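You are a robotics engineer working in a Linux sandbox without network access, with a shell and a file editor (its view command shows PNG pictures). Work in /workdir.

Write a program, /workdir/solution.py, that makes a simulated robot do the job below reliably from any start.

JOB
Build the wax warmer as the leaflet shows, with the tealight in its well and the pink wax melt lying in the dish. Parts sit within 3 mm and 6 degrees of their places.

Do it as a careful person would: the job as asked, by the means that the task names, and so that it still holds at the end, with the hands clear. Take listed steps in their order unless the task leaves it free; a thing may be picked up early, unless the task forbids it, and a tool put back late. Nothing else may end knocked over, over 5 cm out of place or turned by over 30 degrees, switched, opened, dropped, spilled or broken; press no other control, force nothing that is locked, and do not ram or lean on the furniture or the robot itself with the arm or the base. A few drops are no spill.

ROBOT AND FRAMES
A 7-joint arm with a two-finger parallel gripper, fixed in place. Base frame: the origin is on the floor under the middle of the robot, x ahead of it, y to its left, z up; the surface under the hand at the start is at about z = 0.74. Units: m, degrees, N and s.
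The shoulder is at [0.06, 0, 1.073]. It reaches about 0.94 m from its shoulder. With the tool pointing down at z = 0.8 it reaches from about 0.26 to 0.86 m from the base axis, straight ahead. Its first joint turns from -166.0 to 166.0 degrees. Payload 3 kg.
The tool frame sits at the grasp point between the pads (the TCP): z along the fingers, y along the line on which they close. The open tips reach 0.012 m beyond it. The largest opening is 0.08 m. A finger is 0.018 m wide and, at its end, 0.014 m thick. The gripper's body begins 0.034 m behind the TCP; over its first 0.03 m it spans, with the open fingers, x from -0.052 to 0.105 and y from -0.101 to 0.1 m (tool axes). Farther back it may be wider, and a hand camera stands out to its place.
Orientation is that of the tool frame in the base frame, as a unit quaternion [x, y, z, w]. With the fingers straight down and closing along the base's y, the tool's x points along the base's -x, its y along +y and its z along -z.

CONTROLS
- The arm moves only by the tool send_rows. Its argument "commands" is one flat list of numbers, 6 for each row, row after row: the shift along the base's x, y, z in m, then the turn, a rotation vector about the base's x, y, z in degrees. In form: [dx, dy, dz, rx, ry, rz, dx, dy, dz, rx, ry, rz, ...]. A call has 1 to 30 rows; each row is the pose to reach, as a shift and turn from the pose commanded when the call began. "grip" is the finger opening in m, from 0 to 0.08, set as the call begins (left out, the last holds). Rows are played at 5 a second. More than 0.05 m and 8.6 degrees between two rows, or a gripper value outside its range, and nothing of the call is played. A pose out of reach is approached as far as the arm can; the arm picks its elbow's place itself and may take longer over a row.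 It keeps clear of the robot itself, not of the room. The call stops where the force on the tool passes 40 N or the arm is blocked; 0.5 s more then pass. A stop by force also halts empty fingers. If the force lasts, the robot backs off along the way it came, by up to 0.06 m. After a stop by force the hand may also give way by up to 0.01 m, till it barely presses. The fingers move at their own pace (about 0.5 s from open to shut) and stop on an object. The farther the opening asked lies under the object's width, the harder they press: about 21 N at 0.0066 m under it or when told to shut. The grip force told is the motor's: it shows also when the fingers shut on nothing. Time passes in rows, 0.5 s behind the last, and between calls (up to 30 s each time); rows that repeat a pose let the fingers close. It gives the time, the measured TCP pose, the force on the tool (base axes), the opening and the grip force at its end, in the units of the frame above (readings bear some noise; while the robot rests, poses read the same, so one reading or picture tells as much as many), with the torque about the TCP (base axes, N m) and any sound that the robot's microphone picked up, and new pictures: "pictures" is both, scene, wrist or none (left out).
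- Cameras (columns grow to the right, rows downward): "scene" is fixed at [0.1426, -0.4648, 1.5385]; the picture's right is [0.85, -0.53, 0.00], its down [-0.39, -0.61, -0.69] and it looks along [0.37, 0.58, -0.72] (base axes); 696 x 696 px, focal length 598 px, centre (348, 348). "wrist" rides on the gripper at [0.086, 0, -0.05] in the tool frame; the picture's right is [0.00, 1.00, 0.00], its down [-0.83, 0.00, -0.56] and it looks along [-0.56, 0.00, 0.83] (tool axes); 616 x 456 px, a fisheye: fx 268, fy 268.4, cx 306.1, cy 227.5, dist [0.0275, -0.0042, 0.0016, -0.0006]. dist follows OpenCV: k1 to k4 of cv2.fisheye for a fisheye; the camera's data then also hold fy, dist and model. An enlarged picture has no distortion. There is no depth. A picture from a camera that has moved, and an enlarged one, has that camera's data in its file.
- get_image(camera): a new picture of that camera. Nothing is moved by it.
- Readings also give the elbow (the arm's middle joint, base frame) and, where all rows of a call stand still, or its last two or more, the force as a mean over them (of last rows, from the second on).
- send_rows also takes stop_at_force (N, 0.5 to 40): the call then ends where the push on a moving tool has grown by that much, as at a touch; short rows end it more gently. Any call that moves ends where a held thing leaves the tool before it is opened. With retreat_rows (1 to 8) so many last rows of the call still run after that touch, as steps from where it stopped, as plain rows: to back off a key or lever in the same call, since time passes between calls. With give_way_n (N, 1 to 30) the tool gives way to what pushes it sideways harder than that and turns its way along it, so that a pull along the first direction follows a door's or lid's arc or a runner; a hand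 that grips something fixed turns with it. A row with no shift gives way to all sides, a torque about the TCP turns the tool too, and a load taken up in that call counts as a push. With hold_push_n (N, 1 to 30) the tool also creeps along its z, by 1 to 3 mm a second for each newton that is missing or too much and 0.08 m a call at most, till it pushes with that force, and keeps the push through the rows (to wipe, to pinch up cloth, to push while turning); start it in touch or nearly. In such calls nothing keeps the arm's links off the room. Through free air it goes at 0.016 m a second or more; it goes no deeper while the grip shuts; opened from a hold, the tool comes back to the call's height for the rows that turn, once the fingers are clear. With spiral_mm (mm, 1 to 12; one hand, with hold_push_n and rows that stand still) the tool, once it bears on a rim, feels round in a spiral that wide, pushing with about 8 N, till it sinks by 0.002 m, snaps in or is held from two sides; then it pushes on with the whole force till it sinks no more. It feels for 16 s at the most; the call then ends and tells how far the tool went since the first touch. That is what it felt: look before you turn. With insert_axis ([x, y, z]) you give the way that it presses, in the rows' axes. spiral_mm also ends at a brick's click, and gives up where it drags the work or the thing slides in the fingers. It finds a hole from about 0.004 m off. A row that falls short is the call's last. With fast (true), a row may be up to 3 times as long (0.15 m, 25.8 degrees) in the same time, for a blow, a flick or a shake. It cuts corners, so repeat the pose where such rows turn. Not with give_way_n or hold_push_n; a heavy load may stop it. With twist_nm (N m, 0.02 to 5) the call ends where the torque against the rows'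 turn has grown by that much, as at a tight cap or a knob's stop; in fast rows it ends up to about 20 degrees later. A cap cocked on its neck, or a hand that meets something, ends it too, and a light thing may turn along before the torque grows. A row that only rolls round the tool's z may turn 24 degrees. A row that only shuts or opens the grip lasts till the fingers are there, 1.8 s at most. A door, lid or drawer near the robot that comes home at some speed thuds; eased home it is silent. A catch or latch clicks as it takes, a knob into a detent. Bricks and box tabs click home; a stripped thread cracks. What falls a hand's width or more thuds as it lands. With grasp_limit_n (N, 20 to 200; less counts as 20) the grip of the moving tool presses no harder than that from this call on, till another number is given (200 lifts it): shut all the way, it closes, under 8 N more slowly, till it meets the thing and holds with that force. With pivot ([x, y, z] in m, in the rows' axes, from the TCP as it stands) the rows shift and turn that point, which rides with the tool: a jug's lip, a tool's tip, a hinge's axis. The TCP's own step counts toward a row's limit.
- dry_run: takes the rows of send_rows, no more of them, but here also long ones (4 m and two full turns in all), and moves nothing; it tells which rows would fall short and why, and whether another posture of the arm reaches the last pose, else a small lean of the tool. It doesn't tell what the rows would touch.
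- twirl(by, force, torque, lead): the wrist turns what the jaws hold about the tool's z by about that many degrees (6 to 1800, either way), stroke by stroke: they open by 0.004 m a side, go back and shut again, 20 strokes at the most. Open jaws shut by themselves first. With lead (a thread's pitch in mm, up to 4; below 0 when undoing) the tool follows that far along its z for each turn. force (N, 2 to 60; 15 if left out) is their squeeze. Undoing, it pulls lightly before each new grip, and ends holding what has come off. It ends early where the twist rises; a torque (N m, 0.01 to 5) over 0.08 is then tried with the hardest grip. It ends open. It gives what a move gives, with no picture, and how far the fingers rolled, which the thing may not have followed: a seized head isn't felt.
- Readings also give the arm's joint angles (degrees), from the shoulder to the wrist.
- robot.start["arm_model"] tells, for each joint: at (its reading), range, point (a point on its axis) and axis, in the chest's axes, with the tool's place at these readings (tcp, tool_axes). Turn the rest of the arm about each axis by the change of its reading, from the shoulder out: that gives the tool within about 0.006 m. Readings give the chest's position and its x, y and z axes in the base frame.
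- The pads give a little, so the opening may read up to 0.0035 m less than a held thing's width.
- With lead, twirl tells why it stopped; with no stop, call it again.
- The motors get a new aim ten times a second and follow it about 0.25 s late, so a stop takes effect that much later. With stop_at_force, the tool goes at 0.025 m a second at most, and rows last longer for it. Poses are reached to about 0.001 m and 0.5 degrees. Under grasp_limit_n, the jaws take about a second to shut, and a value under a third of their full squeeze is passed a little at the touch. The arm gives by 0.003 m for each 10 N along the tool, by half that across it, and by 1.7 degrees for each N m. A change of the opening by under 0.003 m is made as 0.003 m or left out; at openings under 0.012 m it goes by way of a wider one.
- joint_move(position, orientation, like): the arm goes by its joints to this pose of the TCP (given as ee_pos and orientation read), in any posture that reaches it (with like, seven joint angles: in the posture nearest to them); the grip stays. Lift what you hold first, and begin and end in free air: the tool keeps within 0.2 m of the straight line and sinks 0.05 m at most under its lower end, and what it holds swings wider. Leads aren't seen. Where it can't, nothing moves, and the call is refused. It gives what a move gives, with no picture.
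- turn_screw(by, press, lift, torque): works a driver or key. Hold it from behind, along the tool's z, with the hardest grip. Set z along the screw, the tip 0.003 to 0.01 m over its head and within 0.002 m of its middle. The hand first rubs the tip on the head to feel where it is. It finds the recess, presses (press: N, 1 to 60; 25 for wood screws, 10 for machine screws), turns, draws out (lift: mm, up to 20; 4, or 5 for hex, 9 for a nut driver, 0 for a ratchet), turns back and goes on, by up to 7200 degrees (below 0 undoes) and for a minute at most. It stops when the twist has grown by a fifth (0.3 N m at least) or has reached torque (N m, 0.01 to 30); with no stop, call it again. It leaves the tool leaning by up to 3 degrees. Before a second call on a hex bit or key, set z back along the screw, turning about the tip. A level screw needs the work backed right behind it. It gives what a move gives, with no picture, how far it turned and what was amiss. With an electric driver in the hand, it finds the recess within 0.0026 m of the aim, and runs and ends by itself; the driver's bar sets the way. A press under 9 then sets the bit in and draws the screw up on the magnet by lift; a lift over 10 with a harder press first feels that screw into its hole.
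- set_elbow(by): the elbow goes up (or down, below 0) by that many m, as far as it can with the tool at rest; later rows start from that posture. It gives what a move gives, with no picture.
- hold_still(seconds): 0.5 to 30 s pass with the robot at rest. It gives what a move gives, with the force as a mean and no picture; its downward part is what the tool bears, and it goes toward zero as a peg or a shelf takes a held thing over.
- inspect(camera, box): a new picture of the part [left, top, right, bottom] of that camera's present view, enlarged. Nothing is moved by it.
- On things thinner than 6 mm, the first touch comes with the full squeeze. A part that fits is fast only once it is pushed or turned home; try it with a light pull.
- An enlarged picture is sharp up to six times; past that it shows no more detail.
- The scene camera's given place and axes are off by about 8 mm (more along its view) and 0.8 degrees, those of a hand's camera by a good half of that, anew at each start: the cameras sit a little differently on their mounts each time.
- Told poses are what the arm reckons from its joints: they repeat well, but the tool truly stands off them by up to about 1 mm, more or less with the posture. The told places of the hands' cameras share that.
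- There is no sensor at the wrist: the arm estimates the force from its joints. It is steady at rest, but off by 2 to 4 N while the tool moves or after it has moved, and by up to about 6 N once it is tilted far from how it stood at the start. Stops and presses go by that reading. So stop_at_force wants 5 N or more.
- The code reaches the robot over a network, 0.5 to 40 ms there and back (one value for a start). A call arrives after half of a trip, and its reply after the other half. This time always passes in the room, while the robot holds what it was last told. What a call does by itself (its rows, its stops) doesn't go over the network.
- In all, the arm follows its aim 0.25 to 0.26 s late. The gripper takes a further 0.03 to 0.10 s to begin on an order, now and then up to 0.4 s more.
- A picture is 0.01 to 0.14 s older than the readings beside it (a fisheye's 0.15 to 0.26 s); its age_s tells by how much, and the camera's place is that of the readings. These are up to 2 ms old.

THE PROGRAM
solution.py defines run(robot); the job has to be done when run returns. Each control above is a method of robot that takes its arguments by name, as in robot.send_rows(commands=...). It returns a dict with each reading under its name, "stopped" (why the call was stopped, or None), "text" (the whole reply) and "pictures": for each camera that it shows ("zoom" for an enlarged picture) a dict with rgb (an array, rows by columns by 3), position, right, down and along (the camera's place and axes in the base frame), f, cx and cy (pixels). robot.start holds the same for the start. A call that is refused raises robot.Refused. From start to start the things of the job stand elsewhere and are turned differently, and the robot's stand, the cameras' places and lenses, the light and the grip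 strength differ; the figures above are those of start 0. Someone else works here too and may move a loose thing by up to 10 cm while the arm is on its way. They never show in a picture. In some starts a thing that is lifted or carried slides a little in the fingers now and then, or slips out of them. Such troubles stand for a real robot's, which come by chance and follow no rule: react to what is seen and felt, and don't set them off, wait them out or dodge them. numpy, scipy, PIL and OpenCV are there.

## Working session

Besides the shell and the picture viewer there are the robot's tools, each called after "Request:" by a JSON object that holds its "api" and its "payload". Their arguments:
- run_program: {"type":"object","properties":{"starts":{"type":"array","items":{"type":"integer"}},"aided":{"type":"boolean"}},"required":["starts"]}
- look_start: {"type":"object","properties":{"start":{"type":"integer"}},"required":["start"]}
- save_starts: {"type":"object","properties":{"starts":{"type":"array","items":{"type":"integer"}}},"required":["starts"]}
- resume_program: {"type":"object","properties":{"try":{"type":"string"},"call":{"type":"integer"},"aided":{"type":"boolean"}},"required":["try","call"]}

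Start 0 reads:
time: 0.0
ee_pos: [0.2784, 0.3505, 1.0068]
orientation: [0.001, 1.0, 0.0, 0.0]
wrist_force: [0.0, 0.0, 0.0]
ft_torque: [0.0, 0.0, 0.0]
grip_width: 0.0802
finger_force: 0.1
joint angles: [57.1, -18.4, 1.0, 148.6, 0.4, 49.8, 57.8]
elbow: [0.047, -0.017, 1.399]
chest position: [-0.0, 0.0001, 1.0729]
chest axes: [[1.0, -0.0004, 0.0], [0.0004, 1.0, 0.0], [0.0, 0.0, 1.0]]
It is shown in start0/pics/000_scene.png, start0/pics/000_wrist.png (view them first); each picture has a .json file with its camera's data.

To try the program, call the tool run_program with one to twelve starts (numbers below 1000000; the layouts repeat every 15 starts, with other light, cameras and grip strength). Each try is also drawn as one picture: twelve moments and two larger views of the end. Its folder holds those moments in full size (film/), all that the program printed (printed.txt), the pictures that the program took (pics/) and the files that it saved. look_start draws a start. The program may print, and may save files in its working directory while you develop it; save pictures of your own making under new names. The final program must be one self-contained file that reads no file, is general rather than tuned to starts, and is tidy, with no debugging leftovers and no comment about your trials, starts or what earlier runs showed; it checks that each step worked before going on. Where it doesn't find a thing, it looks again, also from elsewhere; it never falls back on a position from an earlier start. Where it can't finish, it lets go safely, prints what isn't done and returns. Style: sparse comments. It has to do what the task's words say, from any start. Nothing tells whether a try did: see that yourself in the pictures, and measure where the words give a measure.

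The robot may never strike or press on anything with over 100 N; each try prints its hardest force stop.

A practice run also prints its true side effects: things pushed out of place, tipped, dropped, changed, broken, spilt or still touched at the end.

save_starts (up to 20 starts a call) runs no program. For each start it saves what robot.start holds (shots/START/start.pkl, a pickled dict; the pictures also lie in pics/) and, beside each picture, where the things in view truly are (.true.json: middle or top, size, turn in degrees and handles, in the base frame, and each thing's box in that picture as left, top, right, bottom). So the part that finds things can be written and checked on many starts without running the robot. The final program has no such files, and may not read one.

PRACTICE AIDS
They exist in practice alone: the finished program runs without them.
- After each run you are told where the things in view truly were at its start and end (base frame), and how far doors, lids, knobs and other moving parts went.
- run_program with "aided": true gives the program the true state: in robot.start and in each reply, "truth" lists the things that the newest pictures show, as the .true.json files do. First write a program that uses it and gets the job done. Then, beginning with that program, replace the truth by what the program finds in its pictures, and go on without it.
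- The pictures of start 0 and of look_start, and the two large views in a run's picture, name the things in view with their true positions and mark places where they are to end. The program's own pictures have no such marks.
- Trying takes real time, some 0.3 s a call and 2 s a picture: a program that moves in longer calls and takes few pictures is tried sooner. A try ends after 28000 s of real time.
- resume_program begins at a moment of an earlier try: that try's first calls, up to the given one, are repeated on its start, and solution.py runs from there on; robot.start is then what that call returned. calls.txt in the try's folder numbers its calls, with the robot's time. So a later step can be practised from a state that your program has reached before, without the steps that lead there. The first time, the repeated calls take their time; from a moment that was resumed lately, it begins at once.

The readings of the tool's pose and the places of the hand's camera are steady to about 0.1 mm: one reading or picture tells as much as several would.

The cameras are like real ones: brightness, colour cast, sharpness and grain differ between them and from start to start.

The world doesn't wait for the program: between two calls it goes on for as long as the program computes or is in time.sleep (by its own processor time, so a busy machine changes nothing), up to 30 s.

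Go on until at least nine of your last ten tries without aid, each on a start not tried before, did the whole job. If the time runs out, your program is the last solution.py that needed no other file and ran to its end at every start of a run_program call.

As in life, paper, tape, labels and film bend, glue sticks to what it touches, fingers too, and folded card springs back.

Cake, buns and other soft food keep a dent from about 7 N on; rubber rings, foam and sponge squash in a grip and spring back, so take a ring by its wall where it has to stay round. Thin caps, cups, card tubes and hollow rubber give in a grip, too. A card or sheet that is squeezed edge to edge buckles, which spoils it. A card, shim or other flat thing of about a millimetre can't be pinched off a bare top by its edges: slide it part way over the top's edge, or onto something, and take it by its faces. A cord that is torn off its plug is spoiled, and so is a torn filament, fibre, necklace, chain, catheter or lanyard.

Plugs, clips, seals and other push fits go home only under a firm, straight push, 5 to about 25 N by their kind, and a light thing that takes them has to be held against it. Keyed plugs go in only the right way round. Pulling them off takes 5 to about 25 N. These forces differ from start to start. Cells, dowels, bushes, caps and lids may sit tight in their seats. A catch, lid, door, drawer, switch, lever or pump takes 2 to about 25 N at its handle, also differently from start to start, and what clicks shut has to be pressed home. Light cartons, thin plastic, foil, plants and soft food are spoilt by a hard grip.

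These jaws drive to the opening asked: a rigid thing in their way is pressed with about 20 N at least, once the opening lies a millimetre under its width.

```bash
cd /workdir; ls -laR . | head -50; cat start0/pics/*.json; nproc; free -g; python3 -c "import cv2, scipy, numpy; print(cv2.__version__, scipy.__version__, numpy.__version__)"; pip list 2>/dev/null
```

```text
.:
total 16
drwxr-xr-x  4 agent agent 4096 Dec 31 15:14 .
drwxr-xr-x 22 root  root  4096 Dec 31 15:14 ..
drwxr-xr-x  2 agent agent 4096 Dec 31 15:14 pics
drwxr-xr-x  3 agent agent 4096 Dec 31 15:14 start0

./pics:
total 8
drwxr-xr-x 2 agent agent 4096 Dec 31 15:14 .
drwxr-xr-x 4 agent agent 4096 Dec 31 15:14 ..

./start0:
total 12
drwxr-xr-x 3 agent agent 4096 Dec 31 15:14 .
drwxr-xr-x 4 agent agent 4096 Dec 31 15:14 ..
drwxr-xr-x 2 agent agent 4096 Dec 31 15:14 pics

./start0/pics:
total 1080
drwxr-xr-x 2 agent agent   4096 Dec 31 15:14 .
drwxr-xr-x 3 agent agent   4096 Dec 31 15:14 ..
-rw-r--r-- 1 agent agent    198 Jan  1  1970 000_scene.json
-rw-r--r-- 1 agent agent 657949 Jan  1  1970 000_scene.png
-rw-r--r-- 1 agent agent    269 Jan  1  1970 000_wrist.json
-rw-r--r-- 1 agent agent 429228 Jan  1  1970 000_wrist.png
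{"position": [0.1426, -0.4648, 1.5385], "right": [0.8458, -0.5334, 0.0], "down": [-0.386, -0.6121, -0.6902], "along": [0.3682, 0.5838, -0.7236], "f": 598.4, "cx": 348.0, "cy": 348.0, "age_s": 0.084}{"position": [0.1931, 0.3511, 1.057], "right": [0.0009, 1.0, -0.0012], "down": [0.8266, 0.0, 0.5628], "along": [0.5628, -0.0015, -0.8266], "f": 268.0, "cx": 306.1, "cy": 227.5, "fy": 268.4, "dist": [0.0275, -0.0042, 0.0016, -0.0006], "model": "fisheye", "age_s": 0.232}2
               total        used        free      shared  buff/cache   available
Mem:               3           0           3           0           0           3
Swap:              0           0           0
4.12.0 1.16.1 2.3.5
```

View /workdir/start0/pics/000_scene.png

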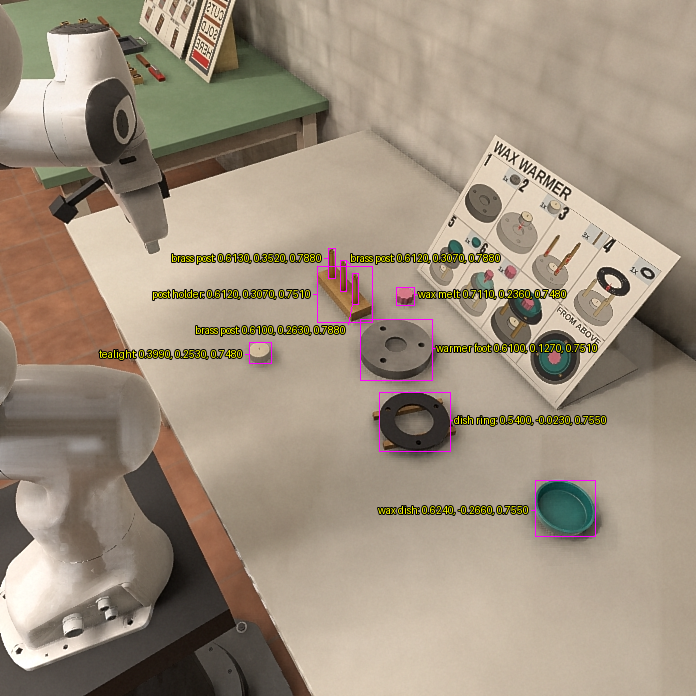

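View /workdir/start0/pics/000_wrist.png

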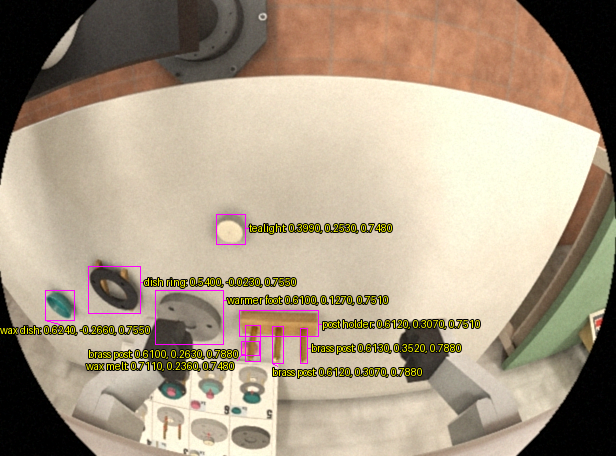

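Request:
{"api": "save_starts", "payload": {"starts": [0,1,2,3,4,5,6,7,8,9,10,11,12,13,14]}}

```text
shots/0: start.pkl, pics/000_scene.true.json, pics/000_wrist.true.json
shots/1: start.pkl, pics/000_scene.true.json, pics/000_wrist.true.json
shots/2: start.pkl, pics/000_scene.true.json, pics/000_wrist.true.json
shots/3: start.pkl, pics/000_scene.true.json, pics/000_wrist.true.json
shots/4: start.pkl, pics/000_scene.true.json, pics/000_wrist.true.json
shots/5: start.pkl, pics/000_scene.true.json, pics/000_wrist.true.json
shots/6: start.pkl, pics/000_scene.true.json, pics/000_wrist.true.json
shots/7: start.pkl, pics/000_scene.true.json, pics/000_wrist.true.json
shots/8: start.pkl, pics/000_scene.true.json, pics/000_wrist.true.json
shots/9: start.pkl, pics/000_scene.true.json, pics/000_wrist.true.json
shots/10: start.pkl, pics/000_scene.true.json, pics/000_wrist.true.json
shots/11: start.pkl, pics/000_scene.true.json, pics/000_wrist.true.json
shots/12: start.pkl, pics/000_scene.true.json, pics/000_wrist.true.json
shots/13: start.pkl, pics/000_scene.true.json, pics/000_wrist.true.json
shots/14: start.pkl, pics/000_scene.true.json, pics/000_wrist.true.json
```

```bash
cd /workdir; ls -R shots | head -40; ls pics | head; cat shots/0/*.true.json shots/0/pics/*.true.json 2>/dev/null
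```

```text
shots:
0
1
10
11
12
13
14
2
3
4
5
6
7
8
9

shots/0:
pics
start.pkl

shots/0/pics:
000_scene.json
000_scene.png
000_scene.true.json
000_wrist.json
000_wrist.png
000_wrist.true.json

shots/1:
pics
start.pkl

shots/1/pics:
000_scene.json
000_scene.png
000_scene.true.json
000_wrist.json
000_wrist.png
000_wrist.true.json
{"time_s": 0.0, "things": [{"name": "warmer foot", "centre": [0.61, 0.127, 0.751], "size": [0.13, 0.13, 0.022], "yaw": -4.0, "tilt": 0, "foot_top_z": [0.74, 0.762], "box": [360, 319, 432, 380]}, {"name": "brass post", "centre": [0.613, 0.352, 0.788], "size": [0.012, 0.012, 0.085], "yaw": -92.0, "tilt": 0, "foot_top_z": [0.746, 0.831], "box": [328, 248, 335, 278]}, {"name": "brass post", "centre": [0.612, 0.307, 0.788], "size": [0.012, 0.012, 0.085], "yaw": -92.0, "tilt": 0, "foot_top_z": [0.746, 0.831], "box": [340, 260, 346, 291]}, {"name": "brass post", "centre": [0.61, 0.263, 0.788], "size": [0.012, 0.012, 0.085], "yaw": -92.0, "tilt": 0, "foot_top_z": [0.746, 0.831], "box": [352, 273, 358, 304]}, {"name": "tealight", "centre": [0.399, 0.253, 0.748], "size": [0.038, 0.038, 0.016], "yaw": -8.0, "tilt": 0, "foot_top_z": [0.74, 0.756], "box": [249, 342, 271, 363]}, {"name": "dish ring", "centre": [0.54, -0.023, 0.755], "size": [0.114, 0.114, 0.006], "yaw": -88.0, "tilt": 0, "foot_top_z": [0.752, 0.758], "box": [379, 392, 450, 451]}, {"name": "wax dish", "centre": [0.624, -0.266, 0.755], "size": [0.084, 0.082, 0.029], "yaw": -76.0, "tilt": 0, "foot_top_z": [0.74, 0.769], "box": [535, 480, 595, 536]}, {"name": "wax melt", "centre": [0.711, 0.236, 0.748], "size": [0.034, 0.034, 0.017], "yaw": -39.0, "tilt": 0, "foot_top_z": [0.74, 0.757], "box": [396, 287, 414, 305]}, {"name": "post holder", "centre": [0.612, 0.307, 0.751], "size": [0.14, 0.045, 0.022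], "yaw": -92.0, "tilt": 0, "foot_top_z": [0.74, 0.762], "box": [317, 266, 372, 322]}]}{"time_s": 0.0, "things": [{"name": "warmer foot", "centre": [0.61, 0.127, 0.751], "size": [0.13, 0.13, 0.022], "yaw": -4.0, "tilt": 0, "foot_top_z": [0.74, 0.762], "box": [155, 290, 223, 344]}, {"name": "brass post", "centre": [0.613, 0.352, 0.788], "size": [0.012, 0.012, 0.085], "yaw": -92.0, "tilt": 0, "foot_top_z": [0.746, 0.831], "box": [300, 328, 307, 363]}, {"name": "brass post", "centre": [0.612, 0.307, 0.788], "size": [0.012, 0.012, 0.085], "yaw": -92.0, "tilt": 0, "foot_top_z": [0.746, 0.831], "box": [272, 326, 283, 363]}, {"name": "brass post", "centre": [0.61, 0.263, 0.788], "size": [0.012, 0.012, 0.085], "yaw": -92.0, "tilt": 0, "foot_top_z": [0.746, 0.831], "box": [245, 325, 260, 361]}, {"name": "tealight", "centre": [0.399, 0.253, 0.748], "size": [0.038, 0.038, 0.016], "yaw": -8.0, "tilt": 0, "foot_top_z": [0.74, 0.756], "box": [216, 214, 245, 244]}, {"name": "dish ring", "centre": [0.54, -0.023, 0.755], "size": [0.114, 0.114, 0.006], "yaw": -88.0, "tilt": 0, "foot_top_z": [0.752, 0.758], "box": [88, 266, 140, 313]}, {"name": "wax dish", "centre": [0.624, -0.266, 0.755], "size": [0.084, 0.082, 0.029], "yaw": -76.0, "tilt": 0, "foot_top_z": [0.74, 0.769], "box": [45, 290, 74, 320]}, {"name": "wax melt", "centre": [0.711, 0.236, 0.748], "size": [0.034, 0.034, 0.017], "yaw": -39.0, "tilt": 0, "foot_top_z": [0.74, 0.757], "box": [241, 341, 259, 355]}, {"name": "post holder", "centre": [0.612, 0.307, 0.751], "size": [0.14, 0.045, 0.022], "yaw": -92.0, "tilt": 0, "foot_top_z": [0.74, 0.762], "box": [239, 310, 318, 336]}]}
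```

```bash
cd /workdir; cat > show_truth.py <<'E'
import json,pickle,sys
for s in range(15):
    t=json.load(open(f'shots/{s}/pics/000_scene.true.json'))
    st=pickle.load(open(f'shots/{s}/start.pkl','rb'))
    print('---',s,st['ee_pos'],st['orientation'],st['pictures']['scene']['position'],st['pictures']['scene']['f'])
    for th in t['things']:
        print('  ',th['name'],th['centre'],th['size'],th['yaw'],th['tilt'],th['foot_top_z'],{k:v for k,v in th.items() if k not in('name','centre','size','yaw','tilt','foot_top_z','box')})
E
python3 show_truth.py; python3 -c "
import pickle
st=pickle.load(open('shots/0/start.pkl','rb'))
for k,v in st.items():
    if k!='pictures': print(k,v)
for k,v in st['pictures'].items(): print(k,{a:(b if a!='rgb' else b.shape) for a,b in v.items()})
"
python3 -c "
from PIL import Image
W=Image.new('RGB',(696*3,696*2))
for g in range(3):
  for i in range(6):
    s=g*6+i
    if s<15: W.paste(Image.open(f'shots/{s}/pics/000_scene.png'),(696*(i%3),696*(i//3)))
  W.save(f'm{g}.png')
"
```

```text
--- 0 [0.2784, 0.3505, 1.0068] [0.001, 1.0, 0.0, 0.0] [ 0.1426 -0.4648  1.5385] 598.4
   warmer foot [0.61, 0.127, 0.751] [0.13, 0.13, 0.022] -4.0 0 [0.74, 0.762] {}
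   brass post [0.613, 0.352, 0.788] [0.012, 0.012, 0.085] -92.0 0 [0.746, 0.831] {}
   brass post [0.612, 0.307, 0.788] [0.012, 0.012, 0.085] -92.0 0 [0.746, 0.831] {}
   brass post [0.61, 0.263, 0.788] [0.012, 0.012, 0.085] -92.0 0 [0.746, 0.831] {}
   tealight [0.399, 0.253, 0.748] [0.038, 0.038, 0.016] -8.0 0 [0.74, 0.756] {}
   dish ring [0.54, -0.023, 0.755] [0.114, 0.114, 0.006] -88.0 0 [0.752, 0.758] {}
   wax dish [0.624, -0.266, 0.755] [0.084, 0.082, 0.029] -76.0 0 [0.74, 0.769] {}
   wax melt [0.711, 0.236, 0.748] [0.034, 0.034, 0.017] -39.0 0 [0.74, 0.757] {}
   post holder [0.612, 0.307, 0.751] [0.14, 0.045, 0.022] -92.0 0 [0.74, 0.762] {}
--- 1 [0.491, 0.2536, 1.0103] [0.0, 1.0, 0.0, 0.0] [-0.2142  0.7702  1.4043] 766.4
   warmer foot [0.499, 0.612, 0.751] [0.13, 0.13, 0.022] -40.0 0 [0.74, 0.762] {}
   brass post [0.31, 0.554, 0.788] [0.012, 0.012, 0.085] -24.0 0 [0.746, 0.831] {}
   brass post [0.351, 0.536, 0.788] [0.012, 0.012, 0.085] -24.0 0 [0.746, 0.831] {}
   brass post [0.392, 0.517, 0.788] [0.012, 0.012, 0.085] -24.0 0 [0.746, 0.831] {}
   tealight [0.281, 0.698, 0.748] [0.038, 0.038, 0.016] 176.0 0 [0.74, 0.756] {}
   dish ring [0.644, 0.466, 0.755] [0.114, 0.114, 0.006] 2.0 0 [0.752, 0.758] {}
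   wax dish [0.766, 0.358, 0.755] [0.084, 0.082, 0.029] 133.0 0 [0.74, 0.769] {}
   wax melt [0.256, 0.808, 0.748] [0.034, 0.034, 0.017] 23.0 0 [0.74, 0.757] {}
   ring rest [0.644, 0.466, 0.746] [0.07, 0.12, 0.012] -18.0 0 [0.74, 0.752] {}
   post holder [0.351, 0.536, 0.751] [0.14, 0.045, 0.022] -24.0 0 [0.74, 0.762] {}
--- 2 [0.4397, 0.2466, 1.0753] [0.0, 1.0, 0.0, 0.0] [-0.2588  0.7314  1.8768] 956.1
   warmer foot [0.319, 0.53, 0.751] [0.13, 0.13, 0.022] -140.0 0 [0.74, 0.762] {}
   brass post [0.271, 0.796, 0.788] [0.012, 0.012, 0.085] -50.0 0 [0.746, 0.831] {}
   brass post [0.3, 0.762, 0.788] [0.012, 0.012, 0.085] -50.0 0 [0.746, 0.831] {}
   brass post [0.328, 0.727, 0.788] [0.012, 0.012, 0.085] -50.0 0 [0.746, 0.831] {}
   tealight [0.184, 0.727, 0.748] [0.038, 0.038, 0.016] 137.0 0 [0.74, 0.756] {}
   dish ring [0.5, 0.429, 0.755] [0.114, 0.114, 0.006] -24.0 0 [0.752, 0.758] {}
   wax dish [0.625, 0.303, 0.755] [0.084, 0.082, 0.029] -50.0 0 [0.74, 0.769] {}
   wax melt [0.382, 0.662, 0.748] [0.034, 0.034, 0.017] -135.0 0 [0.74, 0.757] {}
   ring rest [0.5, 0.429, 0.746] [0.07, 0.12, 0.012] -44.0 0 [0.74, 0.752] {}
--- 3 [0.5434, -0.0024, 0.9945] [0.0, 1.0, 0.0, 0.0] [-0.0272  0.6729  1.3776] 619.1
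   warmer foot [0.566, 0.191, 0.751] [0.13, 0.13, 0.022] 132.0 0 [0.74, 0.762] {}
   brass post [0.527, 0.427, 0.788] [0.012, 0.012, 0.085] -123.0 0 [0.746, 0.831] {}
   brass post [0.502, 0.389, 0.788] [0.012, 0.012, 0.085] -123.0 0 [0.746, 0.831] {}
   brass post [0.478, 0.351, 0.788] [0.012, 0.012, 0.085] -123.0 0 [0.746, 0.831] {}
   tealight [0.681, 0.488, 0.748] [0.038, 0.038, 0.016] -67.0 0 [0.74, 0.756] {}
   dish ring [0.609, -0.002, 0.755] [0.114, 0.114, 0.006] -74.0 0 [0.752, 0.758] {}
   wax dish [0.58, -0.191, 0.755] [0.084, 0.082, 0.029] 6.0 0 [0.74, 0.769] {}
   wax melt [0.651, 0.321, 0.748] [0.034, 0.034, 0.017] 22.0 0 [0.74, 0.757] {}
   ring rest [0.609, -0.002, 0.746] [0.07, 0.12, 0.012] -94.0 0 [0.74, 0.752] {}
   leaflet [0.891, 0.164, 0.873] [0.42, 0.193, 0.265] -90.0 0 [0.74, 1.005] {}
--- 4 [0.4077, 0.2607, 1.0024] [0.001, 1.0, 0.0, 0.0] [ 0.0621 -0.7153  1.7289] 956.1
   warmer foot [0.558, 0.088, 0.751] [0.13, 0.13, 0.022] -4.0 0 [0.74, 0.762] {}
   brass post [0.685, 0.293, 0.788] [0.012, 0.012, 0.085] -81.0 0 [0.746, 0.831] {}
   brass post [0.692, 0.248, 0.788] [0.012, 0.012, 0.085] -81.0 0 [0.746, 0.831] {}
   brass post [0.699, 0.204, 0.788] [0.012, 0.012, 0.085] -81.0 0 [0.746, 0.831] {}
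   tealight [0.699, 0.014, 0.748] [0.038, 0.038, 0.016] 11.0 0 [0.74, 0.756] {}
   dish ring [0.52, -0.07, 0.755] [0.114, 0.114, 0.006] -74.0 0 [0.752, 0.758] {}
   wax dish [0.609, -0.322, 0.755] [0.084, 0.082, 0.029] 98.0 0 [0.74, 0.769] {}
   wax melt [0.511, 0.232, 0.748] [0.034, 0.034, 0.017] -165.0 0 [0.74, 0.757] {}
   post holder [0.692, 0.248, 0.751] [0.14, 0.045, 0.022] -81.0 0 [0.74, 0.762] {}
   ring rest [0.52, -0.07, 0.746] [0.07, 0.12, 0.012] -94.0 0 [0.74, 0.752] {}
--- 5 [0.03, 0.4611, 1.0447] [0.0, 1.0, 0.0, 0.0] [-0.6922  1.3942  1.8413] 956.1
   warmer foot [0.388, 0.668, 0.751] [0.13, 0.13, 0.022] -151.0 0 [0.74, 0.762] {}
   brass post [0.168, 0.755, 0.788] [0.012, 0.012, 0.085] -30.0 0 [0.746, 0.831] {}
   brass post [0.207, 0.732, 0.788] [0.012, 0.012, 0.085] -30.0 0 [0.746, 0.831] {}
   brass post [0.246, 0.709, 0.788] [0.012, 0.012, 0.085] -30.0 0 [0.746, 0.831] {}
   tealight [0.327, 0.822, 0.748] [0.038, 0.038, 0.016] -170.0 0 [0.74, 0.756] {}
   dish ring [0.453, 0.476, 0.755] [0.114, 0.114, 0.006] -3.0 0 [0.752, 0.758] {}
   wax dish [0.564, 0.293, 0.755] [0.084, 0.082, 0.029] -102.0 0 [0.74, 0.769] {}
   wax melt [0.27, 0.549, 0.748] [0.034, 0.034, 0.017] -54.0 0 [0.74, 0.757] {}
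   post holder [0.207, 0.732, 0.751] [0.14, 0.045, 0.022] -30.0 0 [0.74, 0.762] {}
--- 6 [0.3828, 0.4086, 1.0219] [0.001, 1.0, 0.0, 0.0] [ 0.1171 -0.3205  1.4698] 588.2
   warmer foot [0.625, 0.192, 0.751] [0.13, 0.13, 0.022] 163.0 0 [0.74, 0.762] {}
   brass post [0.676, 0.411, 0.788] [0.012, 0.012, 0.085] -124.0 0 [0.746, 0.831] {}
   brass post [0.651, 0.373, 0.788] [0.012, 0.012, 0.085] -124.0 0 [0.746, 0.831] {}
   brass post [0.626, 0.336, 0.788] [0.012, 0.012, 0.085] -124.0 0 [0.746, 0.831] {}
   tealight [0.75, 0.323, 0.748] [0.038, 0.038, 0.016] 99.0 0 [0.74, 0.756] {}
   dish ring [0.536, -0.002, 0.755] [0.114, 0.114, 0.006] -66.0 0 [0.752, 0.758] {}
   wax dish [0.823, -0.183, 0.755] [0.084, 0.082, 0.029] 25.0 0 [0.74, 0.769] {}
   wax melt [0.428, 0.32, 0.748] [0.034, 0.034, 0.017] -114.0 0 [0.74, 0.757] {}
   post holder [0.651, 0.373, 0.751] [0.14, 0.045, 0.022] -124.0 0 [0.74, 0.762] {}
--- 7 [0.3941, -0.1769, 1.0086] [-0.001, 1.0, 0.0, 0.0] [0.1367 0.3865 1.491 ] 775.5
   warmer foot [0.576, -0.024, 0.751] [0.13, 0.13, 0.022] 78.0 0 [0.74, 0.762] {}
   brass post [0.635, 0.256, 0.788] [0.012, 0.012, 0.085] -113.0 0 [0.746, 0.831] {}
   brass post [0.618, 0.215, 0.788] [0.012, 0.012, 0.085] -113.0 0 [0.746, 0.831] {}
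   brass post [0.6, 0.173, 0.788] [0.012, 0.012, 0.085] -113.0 0 [0.746, 0.831] {}
   tealight [0.494, 0.122, 0.748] [0.038, 0.038, 0.016] 150.0 0 [0.74, 0.756] {}
   dish ring [0.63, -0.237, 0.755] [0.114, 0.114, 0.006] -63.0 0 [0.752, 0.758] {}
   wax dish [0.645, -0.461, 0.755] [0.084, 0.082, 0.029] -57.0 0 [0.74, 0.769] {}
   wax melt [0.699, -0.001, 0.748] [0.034, 0.034, 0.017] 44.0 0 [0.74, 0.757] {}
   ring rest [0.63, -0.237, 0.746] [0.07, 0.12, 0.012] -83.0 0 [0.74, 0.752] {}
--- 8 [0.4654, 0.0293, 1.0044] [0.0, 1.0, 0.0, 0.0] [-0.3426  0.9539  1.7646] 956.1
   warmer foot [0.48, 0.004, 0.751] [0.13, 0.13, 0.022] 44.0 0 [0.74, 0.762] {}
   brass post [0.634, 0.159, 0.788] [0.012, 0.012, 0.085] -64.0 0 [0.746, 0.831] {}
   brass post [0.653, 0.118, 0.788] [0.012, 0.012, 0.085] -64.0 0 [0.746, 0.831] {}
   brass post [0.673, 0.078, 0.788] [0.012, 0.012, 0.085] -64.0 0 [0.746, 0.831] {}
   tealight [0.715, -0.026, 0.748] [0.038, 0.038, 0.016] -81.0 0 [0.74, 0.756] {}
   dish ring [0.611, -0.209, 0.755] [0.114, 0.114, 0.006] -97.0 0 [0.752, 0.758] {}
   wax dish [0.535, -0.347, 0.755] [0.084, 0.082, 0.029] 122.0 0 [0.74, 0.769] {}
   wax melt [0.639, 0.253, 0.748] [0.034, 0.034, 0.017] 75.0 0 [0.74, 0.757] {}
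   post holder [0.653, 0.118, 0.751] [0.14, 0.045, 0.022] -64.0 0 [0.74, 0.762] {}
   ring rest [0.611, -0.209, 0.746] [0.07, 0.12, 0.012] -117.0 0 [0.74, 0.752] {}
--- 9 [0.0828, 0.3973, 0.9906] [0.0, 1.0, 0.0, 0.0] [ 0.688  -0.1684  1.4729] 794.1
   warmer foot [0.399, 0.541, 0.751] [0.13, 0.13, 0.022] -136.0 0 [0.74, 0.762] {}
   brass post [0.286, 0.746, 0.788] [0.012, 0.012, 0.085] -30.0 0 [0.746, 0.831] {}
   brass post [0.325, 0.724, 0.788] [0.012, 0.012, 0.085] -30.0 0 [0.746, 0.831] {}
   brass post [0.363, 0.701, 0.788] [0.012, 0.012, 0.085] -30.0 0 [0.746, 0.831] {}
   tealight [0.268, 0.572, 0.748] [0.038, 0.038, 0.016] -37.0 0 [0.74, 0.756] {}
   dish ring [0.535, 0.419, 0.755] [0.114, 0.114, 0.006] 4.0 0 [0.752, 0.758] {}
   wax dish [0.69, 0.328, 0.755] [0.084, 0.082, 0.029] -98.0 0 [0.74, 0.769] {}
   wax melt [0.454, 0.737, 0.748] [0.034, 0.034, 0.017] 11.0 0 [0.74, 0.757] {}
--- 10 [0.475, 0.097, 1.0226] [0.0, 1.0, 0.0, 0.0] [ 0.8444 -0.1195  1.5834] 750.7
   warmer foot [0.391, 0.4, 0.751] [0.13, 0.13, 0.022] 38.0 0 [0.74, 0.762] {}
   brass post [0.351, 0.671, 0.788] [0.012, 0.012, 0.085] -46.0 0 [0.746, 0.831] {}
   brass post [0.382, 0.639, 0.788] [0.012, 0.012, 0.085] -46.0 0 [0.746, 0.831] {}
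   brass post [0.413, 0.606, 0.788] [0.012, 0.012, 0.085] -46.0 0 [0.746, 0.831] {}
   tealight [0.42, 0.752, 0.748] [0.038, 0.038, 0.016] 104.0 0 [0.74, 0.756] {}
   dish ring [0.551, 0.306, 0.755] [0.114, 0.114, 0.006] -28.0 0 [0.752, 0.758] {}
   wax dish [0.692, 0.21, 0.755] [0.084, 0.082, 0.029] -153.0 0 [0.74, 0.769] {}
   wax melt [0.489, 0.461, 0.748] [0.034, 0.034, 0.017] 66.0 0 [0.74, 0.757] {}
   ring rest [0.551, 0.306, 0.746] [0.07, 0.12, 0.012] -48.0 0 [0.74, 0.752] {}
--- 11 [0.3898, 0.1061, 1.073] [0.003, 1.0, 0.001, 0.0] [-0.9322  0.3805  1.8389] 956.1
   warmer foot [0.469, 0.46, 0.751] [0.13, 0.13, 0.022] -60.0 0 [0.74, 0.762] {}
   brass post [0.467, 0.631, 0.788] [0.012, 0.012, 0.085] -44.0 0 [0.746, 0.831] {}
   brass post [0.5, 0.6, 0.788] [0.012, 0.012, 0.085] -44.0 0 [0.746, 0.831] {}
   brass post [0.532, 0.569, 0.788] [0.012, 0.012, 0.085] -44.0 0 [0.746, 0.831] {}
   tealight [0.412, 0.786, 0.748] [0.038, 0.038, 0.016] -116.0 0 [0.74, 0.756] {}
   dish ring [0.62, 0.36, 0.755] [0.114, 0.114, 0.006] -42.0 0 [0.752, 0.758] {}
   wax dish [0.605, 0.142, 0.755] [0.084, 0.082, 0.029] 140.0 0 [0.74, 0.769] {}
   wax melt [0.296, 0.423, 0.748] [0.034, 0.034, 0.017] -3.0 0 [0.74, 0.757] {}
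--- 12 [0.2998, 0.364, 1.0016] [0.001, 1.0, 0.0, 0.0] [-0.2572  0.8103  1.3251] 851.4
   warmer foot [0.447, 0.557, 0.751] [0.13, 0.13, 0.022] -50.0 0 [0.74, 0.762] {}
   brass post [0.194, 0.696, 0.788] [0.012, 0.012, 0.085] -28.0 0 [0.746, 0.831] {}
   brass post [0.234, 0.674, 0.788] [0.012, 0.012, 0.085] -28.0 0 [0.746, 0.831] {}
   brass post [0.273, 0.653, 0.788] [0.012, 0.012, 0.085] -28.0 0 [0.746, 0.831] {}
   tealight [0.291, 0.791, 0.748] [0.038, 0.038, 0.016] -128.0 0 [0.74, 0.756] {}
   dish ring [0.528, 0.35, 0.755] [0.114, 0.114, 0.006] -33.0 0 [0.752, 0.758] {}
   wax dish [0.737, 0.375, 0.755] [0.084, 0.082, 0.029] -35.0 0 [0.74, 0.769] {}
   wax melt [0.348, 0.675, 0.748] [0.034, 0.034, 0.017] 25.0 0 [0.74, 0.757] {}
   ring rest [0.528, 0.35, 0.746] [0.07, 0.12, 0.012] -53.0 0 [0.74, 0.752] {}
   post holder [0.234, 0.674, 0.751] [0.14, 0.045, 0.022] -28.0 0 [0.74, 0.762] {}
--- 13 [0.3751, 0.0357, 1.0735] [0.0, 1.0, 0.0, 0.0] [ 0.3591 -0.6838  1.4182] 727.6
   warmer foot [0.626, 0.04, 0.751] [0.13, 0.13, 0.022] 165.0 0 [0.74, 0.762] {}
   brass post [0.614, 0.291, 0.788] [0.012, 0.012, 0.085] -91.0 0 [0.746, 0.831] {}
   brass post [0.612, 0.246, 0.788] [0.012, 0.012, 0.085] -91.0 0 [0.746, 0.831] {}
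   brass post [0.611, 0.201, 0.788] [0.012, 0.012, 0.085] -91.0 0 [0.746, 0.831] {}
   tealight [0.461, 0.01, 0.748] [0.038, 0.038, 0.016] -69.0 0 [0.74, 0.756] {}
   dish ring [0.525, -0.142, 0.755] [0.114, 0.114, 0.006] -85.0 0 [0.752, 0.758] {}
   wax dish [0.62, -0.327, 0.755] [0.084, 0.082, 0.029] -166.0 0 [0.74, 0.769] {}
   wax melt [0.531, 0.176, 0.748] [0.034, 0.034, 0.017] -170.0 0 [0.74, 0.757] {}
   ring rest [0.525, -0.142, 0.746] [0.07, 0.12, 0.012] -105.0 0 [0.74, 0.752] {}
--- 14 [0.3513, 0.3343, 1.051] [0.0, 1.0, 0.0, 0.0] [ 0.2303 -0.3923  1.5448] 570.1
   warmer foot [0.55, 0.093, 0.751] [0.13, 0.13, 0.022] 47.0 0 [0.74, 0.762] {}
   brass post [0.554, 0.351, 0.788] [0.012, 0.012, 0.085] -72.0 0 [0.746, 0.831] {}
   brass post [0.568, 0.308, 0.788] [0.012, 0.012, 0.085] -72.0 0 [0.746, 0.831] {}
   brass post [0.582, 0.266, 0.788] [0.012, 0.012, 0.085] -72.0 0 [0.746, 0.831] {}
   tealight [0.733, 0.116, 0.748] [0.038, 0.038, 0.016] 39.0 0 [0.74, 0.756] {}
   dish ring [0.677, -0.133, 0.755] [0.114, 0.114, 0.006] -99.0 0 [0.752, 0.758] {}
   wax dish [0.837, -0.219, 0.755] [0.084, 0.082, 0.029] 2.0 0 [0.74, 0.769] {}
   wax melt [0.752, 0.214, 0.748] [0.034, 0.034, 0.017] -68.0 0 [0.74, 0.757] {}
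   post holder [0.568, 0.308, 0.751] [0.14, 0.045, 0.022] -72.0 0 [0.74, 0.762] {}
stopped None
text time: 0.0
ee_pos: [0.2784, 0.3505, 1.0068]
orientation: [0.001, 1.0, 0.0, 0.0]
wrist_force: [0.0, 0.0, 0.0]
ft_torque: [0.0, 0.0, 0.0]
grip_width: 0.0802
finger_force: 0.1
joint angles: [57.1, -18.4, 1.0, 148.6, 0.4, 49.8, 57.8]
elbow: [0.047, -0.017, 1.399]
chest position: [-0.0, 0.0001, 1.0729]
chest axes: [[1.0, -0.0004, 0.0], [0.0004, 1.0, 0.0], [0.0, 0.0, 1.0]]
time 0.0
ee_pos [0.2784, 0.3505, 1.0068]
orientation [0.001, 1.0, 0.0, 0.0]
wrist_force [0.0, 0.0, 0.0]
ft_torque [0.0, 0.0, 0.0]
grip_width 0.0802
finger_force 0.1
joint angles [57.1, -18.4, 1.0, 148.6, 0.4, 49.8, 57.8]
elbow [0.047, -0.017, 1.399]
chest position [-0.0, 0.0001, 1.0729]
chest axes [[1.0, -0.0004, 0.0], [0.0004, 1.0, 0.0], [0.0, 0.0, 1.0]]
arm_model {'at': [57.08, -18.38, 1.03, 148.61, 0.45, 49.78, 57.81], 'range': [[-164.0, 164.0], [-99.0, 99.0], [-164.0, 164.0], [6.0, 174.0], [-164.0, 164.0], [-33.0, 179.0], [-209.0, 119.0]], 'point': [[0.06, 0.0, 0.0], [0.06, 0.0, 0.0], [0.0058, -0.0837, 0.2999], [0.0471, -0.0171, 0.3259], [0.2313, 0.2763, 0.1408], [0.2313, 0.2763, 0.1408], [0.2782, 0.3508, 0.0338]], 'axis': [[0.0, 0.0, 1.0], [-0.8395, 0.5434, 0.0], [-0.1714, -0.2647, 0.949], [-0.8486, 0.529, -0.0057], [0.4069, 0.6459, -0.6459], [-0.846, 0.5332, 0.0003], [-0.0003, 0.0, -1.0]], 'slides': [False, False, False, False, False, False, False], 'tcp': [0.2781, 0.3508, -0.0662], 'tool_axes': [[-1.0, 0.0006, 0.0003], [0.0006, 1.0, 0.0], [-0.0003, 0.0, -1.0]]}
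scene {'position': array([ 0.1426, -0.4648,  1.5385]), 'right': array([ 0.8458, -0.5334,  0.    ]), 'down': array([-0.386 , -0.6121, -0.6902]), 'along': array([ 0.3682,  0.5838, -0.7236]), 'f': 598.4, 'cx': 348.0, 'cy': 348.0, 'age_s': 0.084, 'rgb': (696, 696, 3)}
wrist {'position': array([0.1931, 0.3511, 1.057 ]), 'right': array([ 9.0e-04,  1.0e+00, -1.2e-03]), 'down': array([0.8266, 0.    , 0.5628]), 'along': array([ 0.5628, -0.0015, -0.8266]), 'f': 268.0, 'cx': 306.1, 'cy': 227.5, 'fy': 268.4, 'dist': array([ 0.0275, -0.0042,  0.0016, -0.0006]), 'model': 'fisheye', 'age_s': 0.232, 'rgb': (456, 616, 3)}
```

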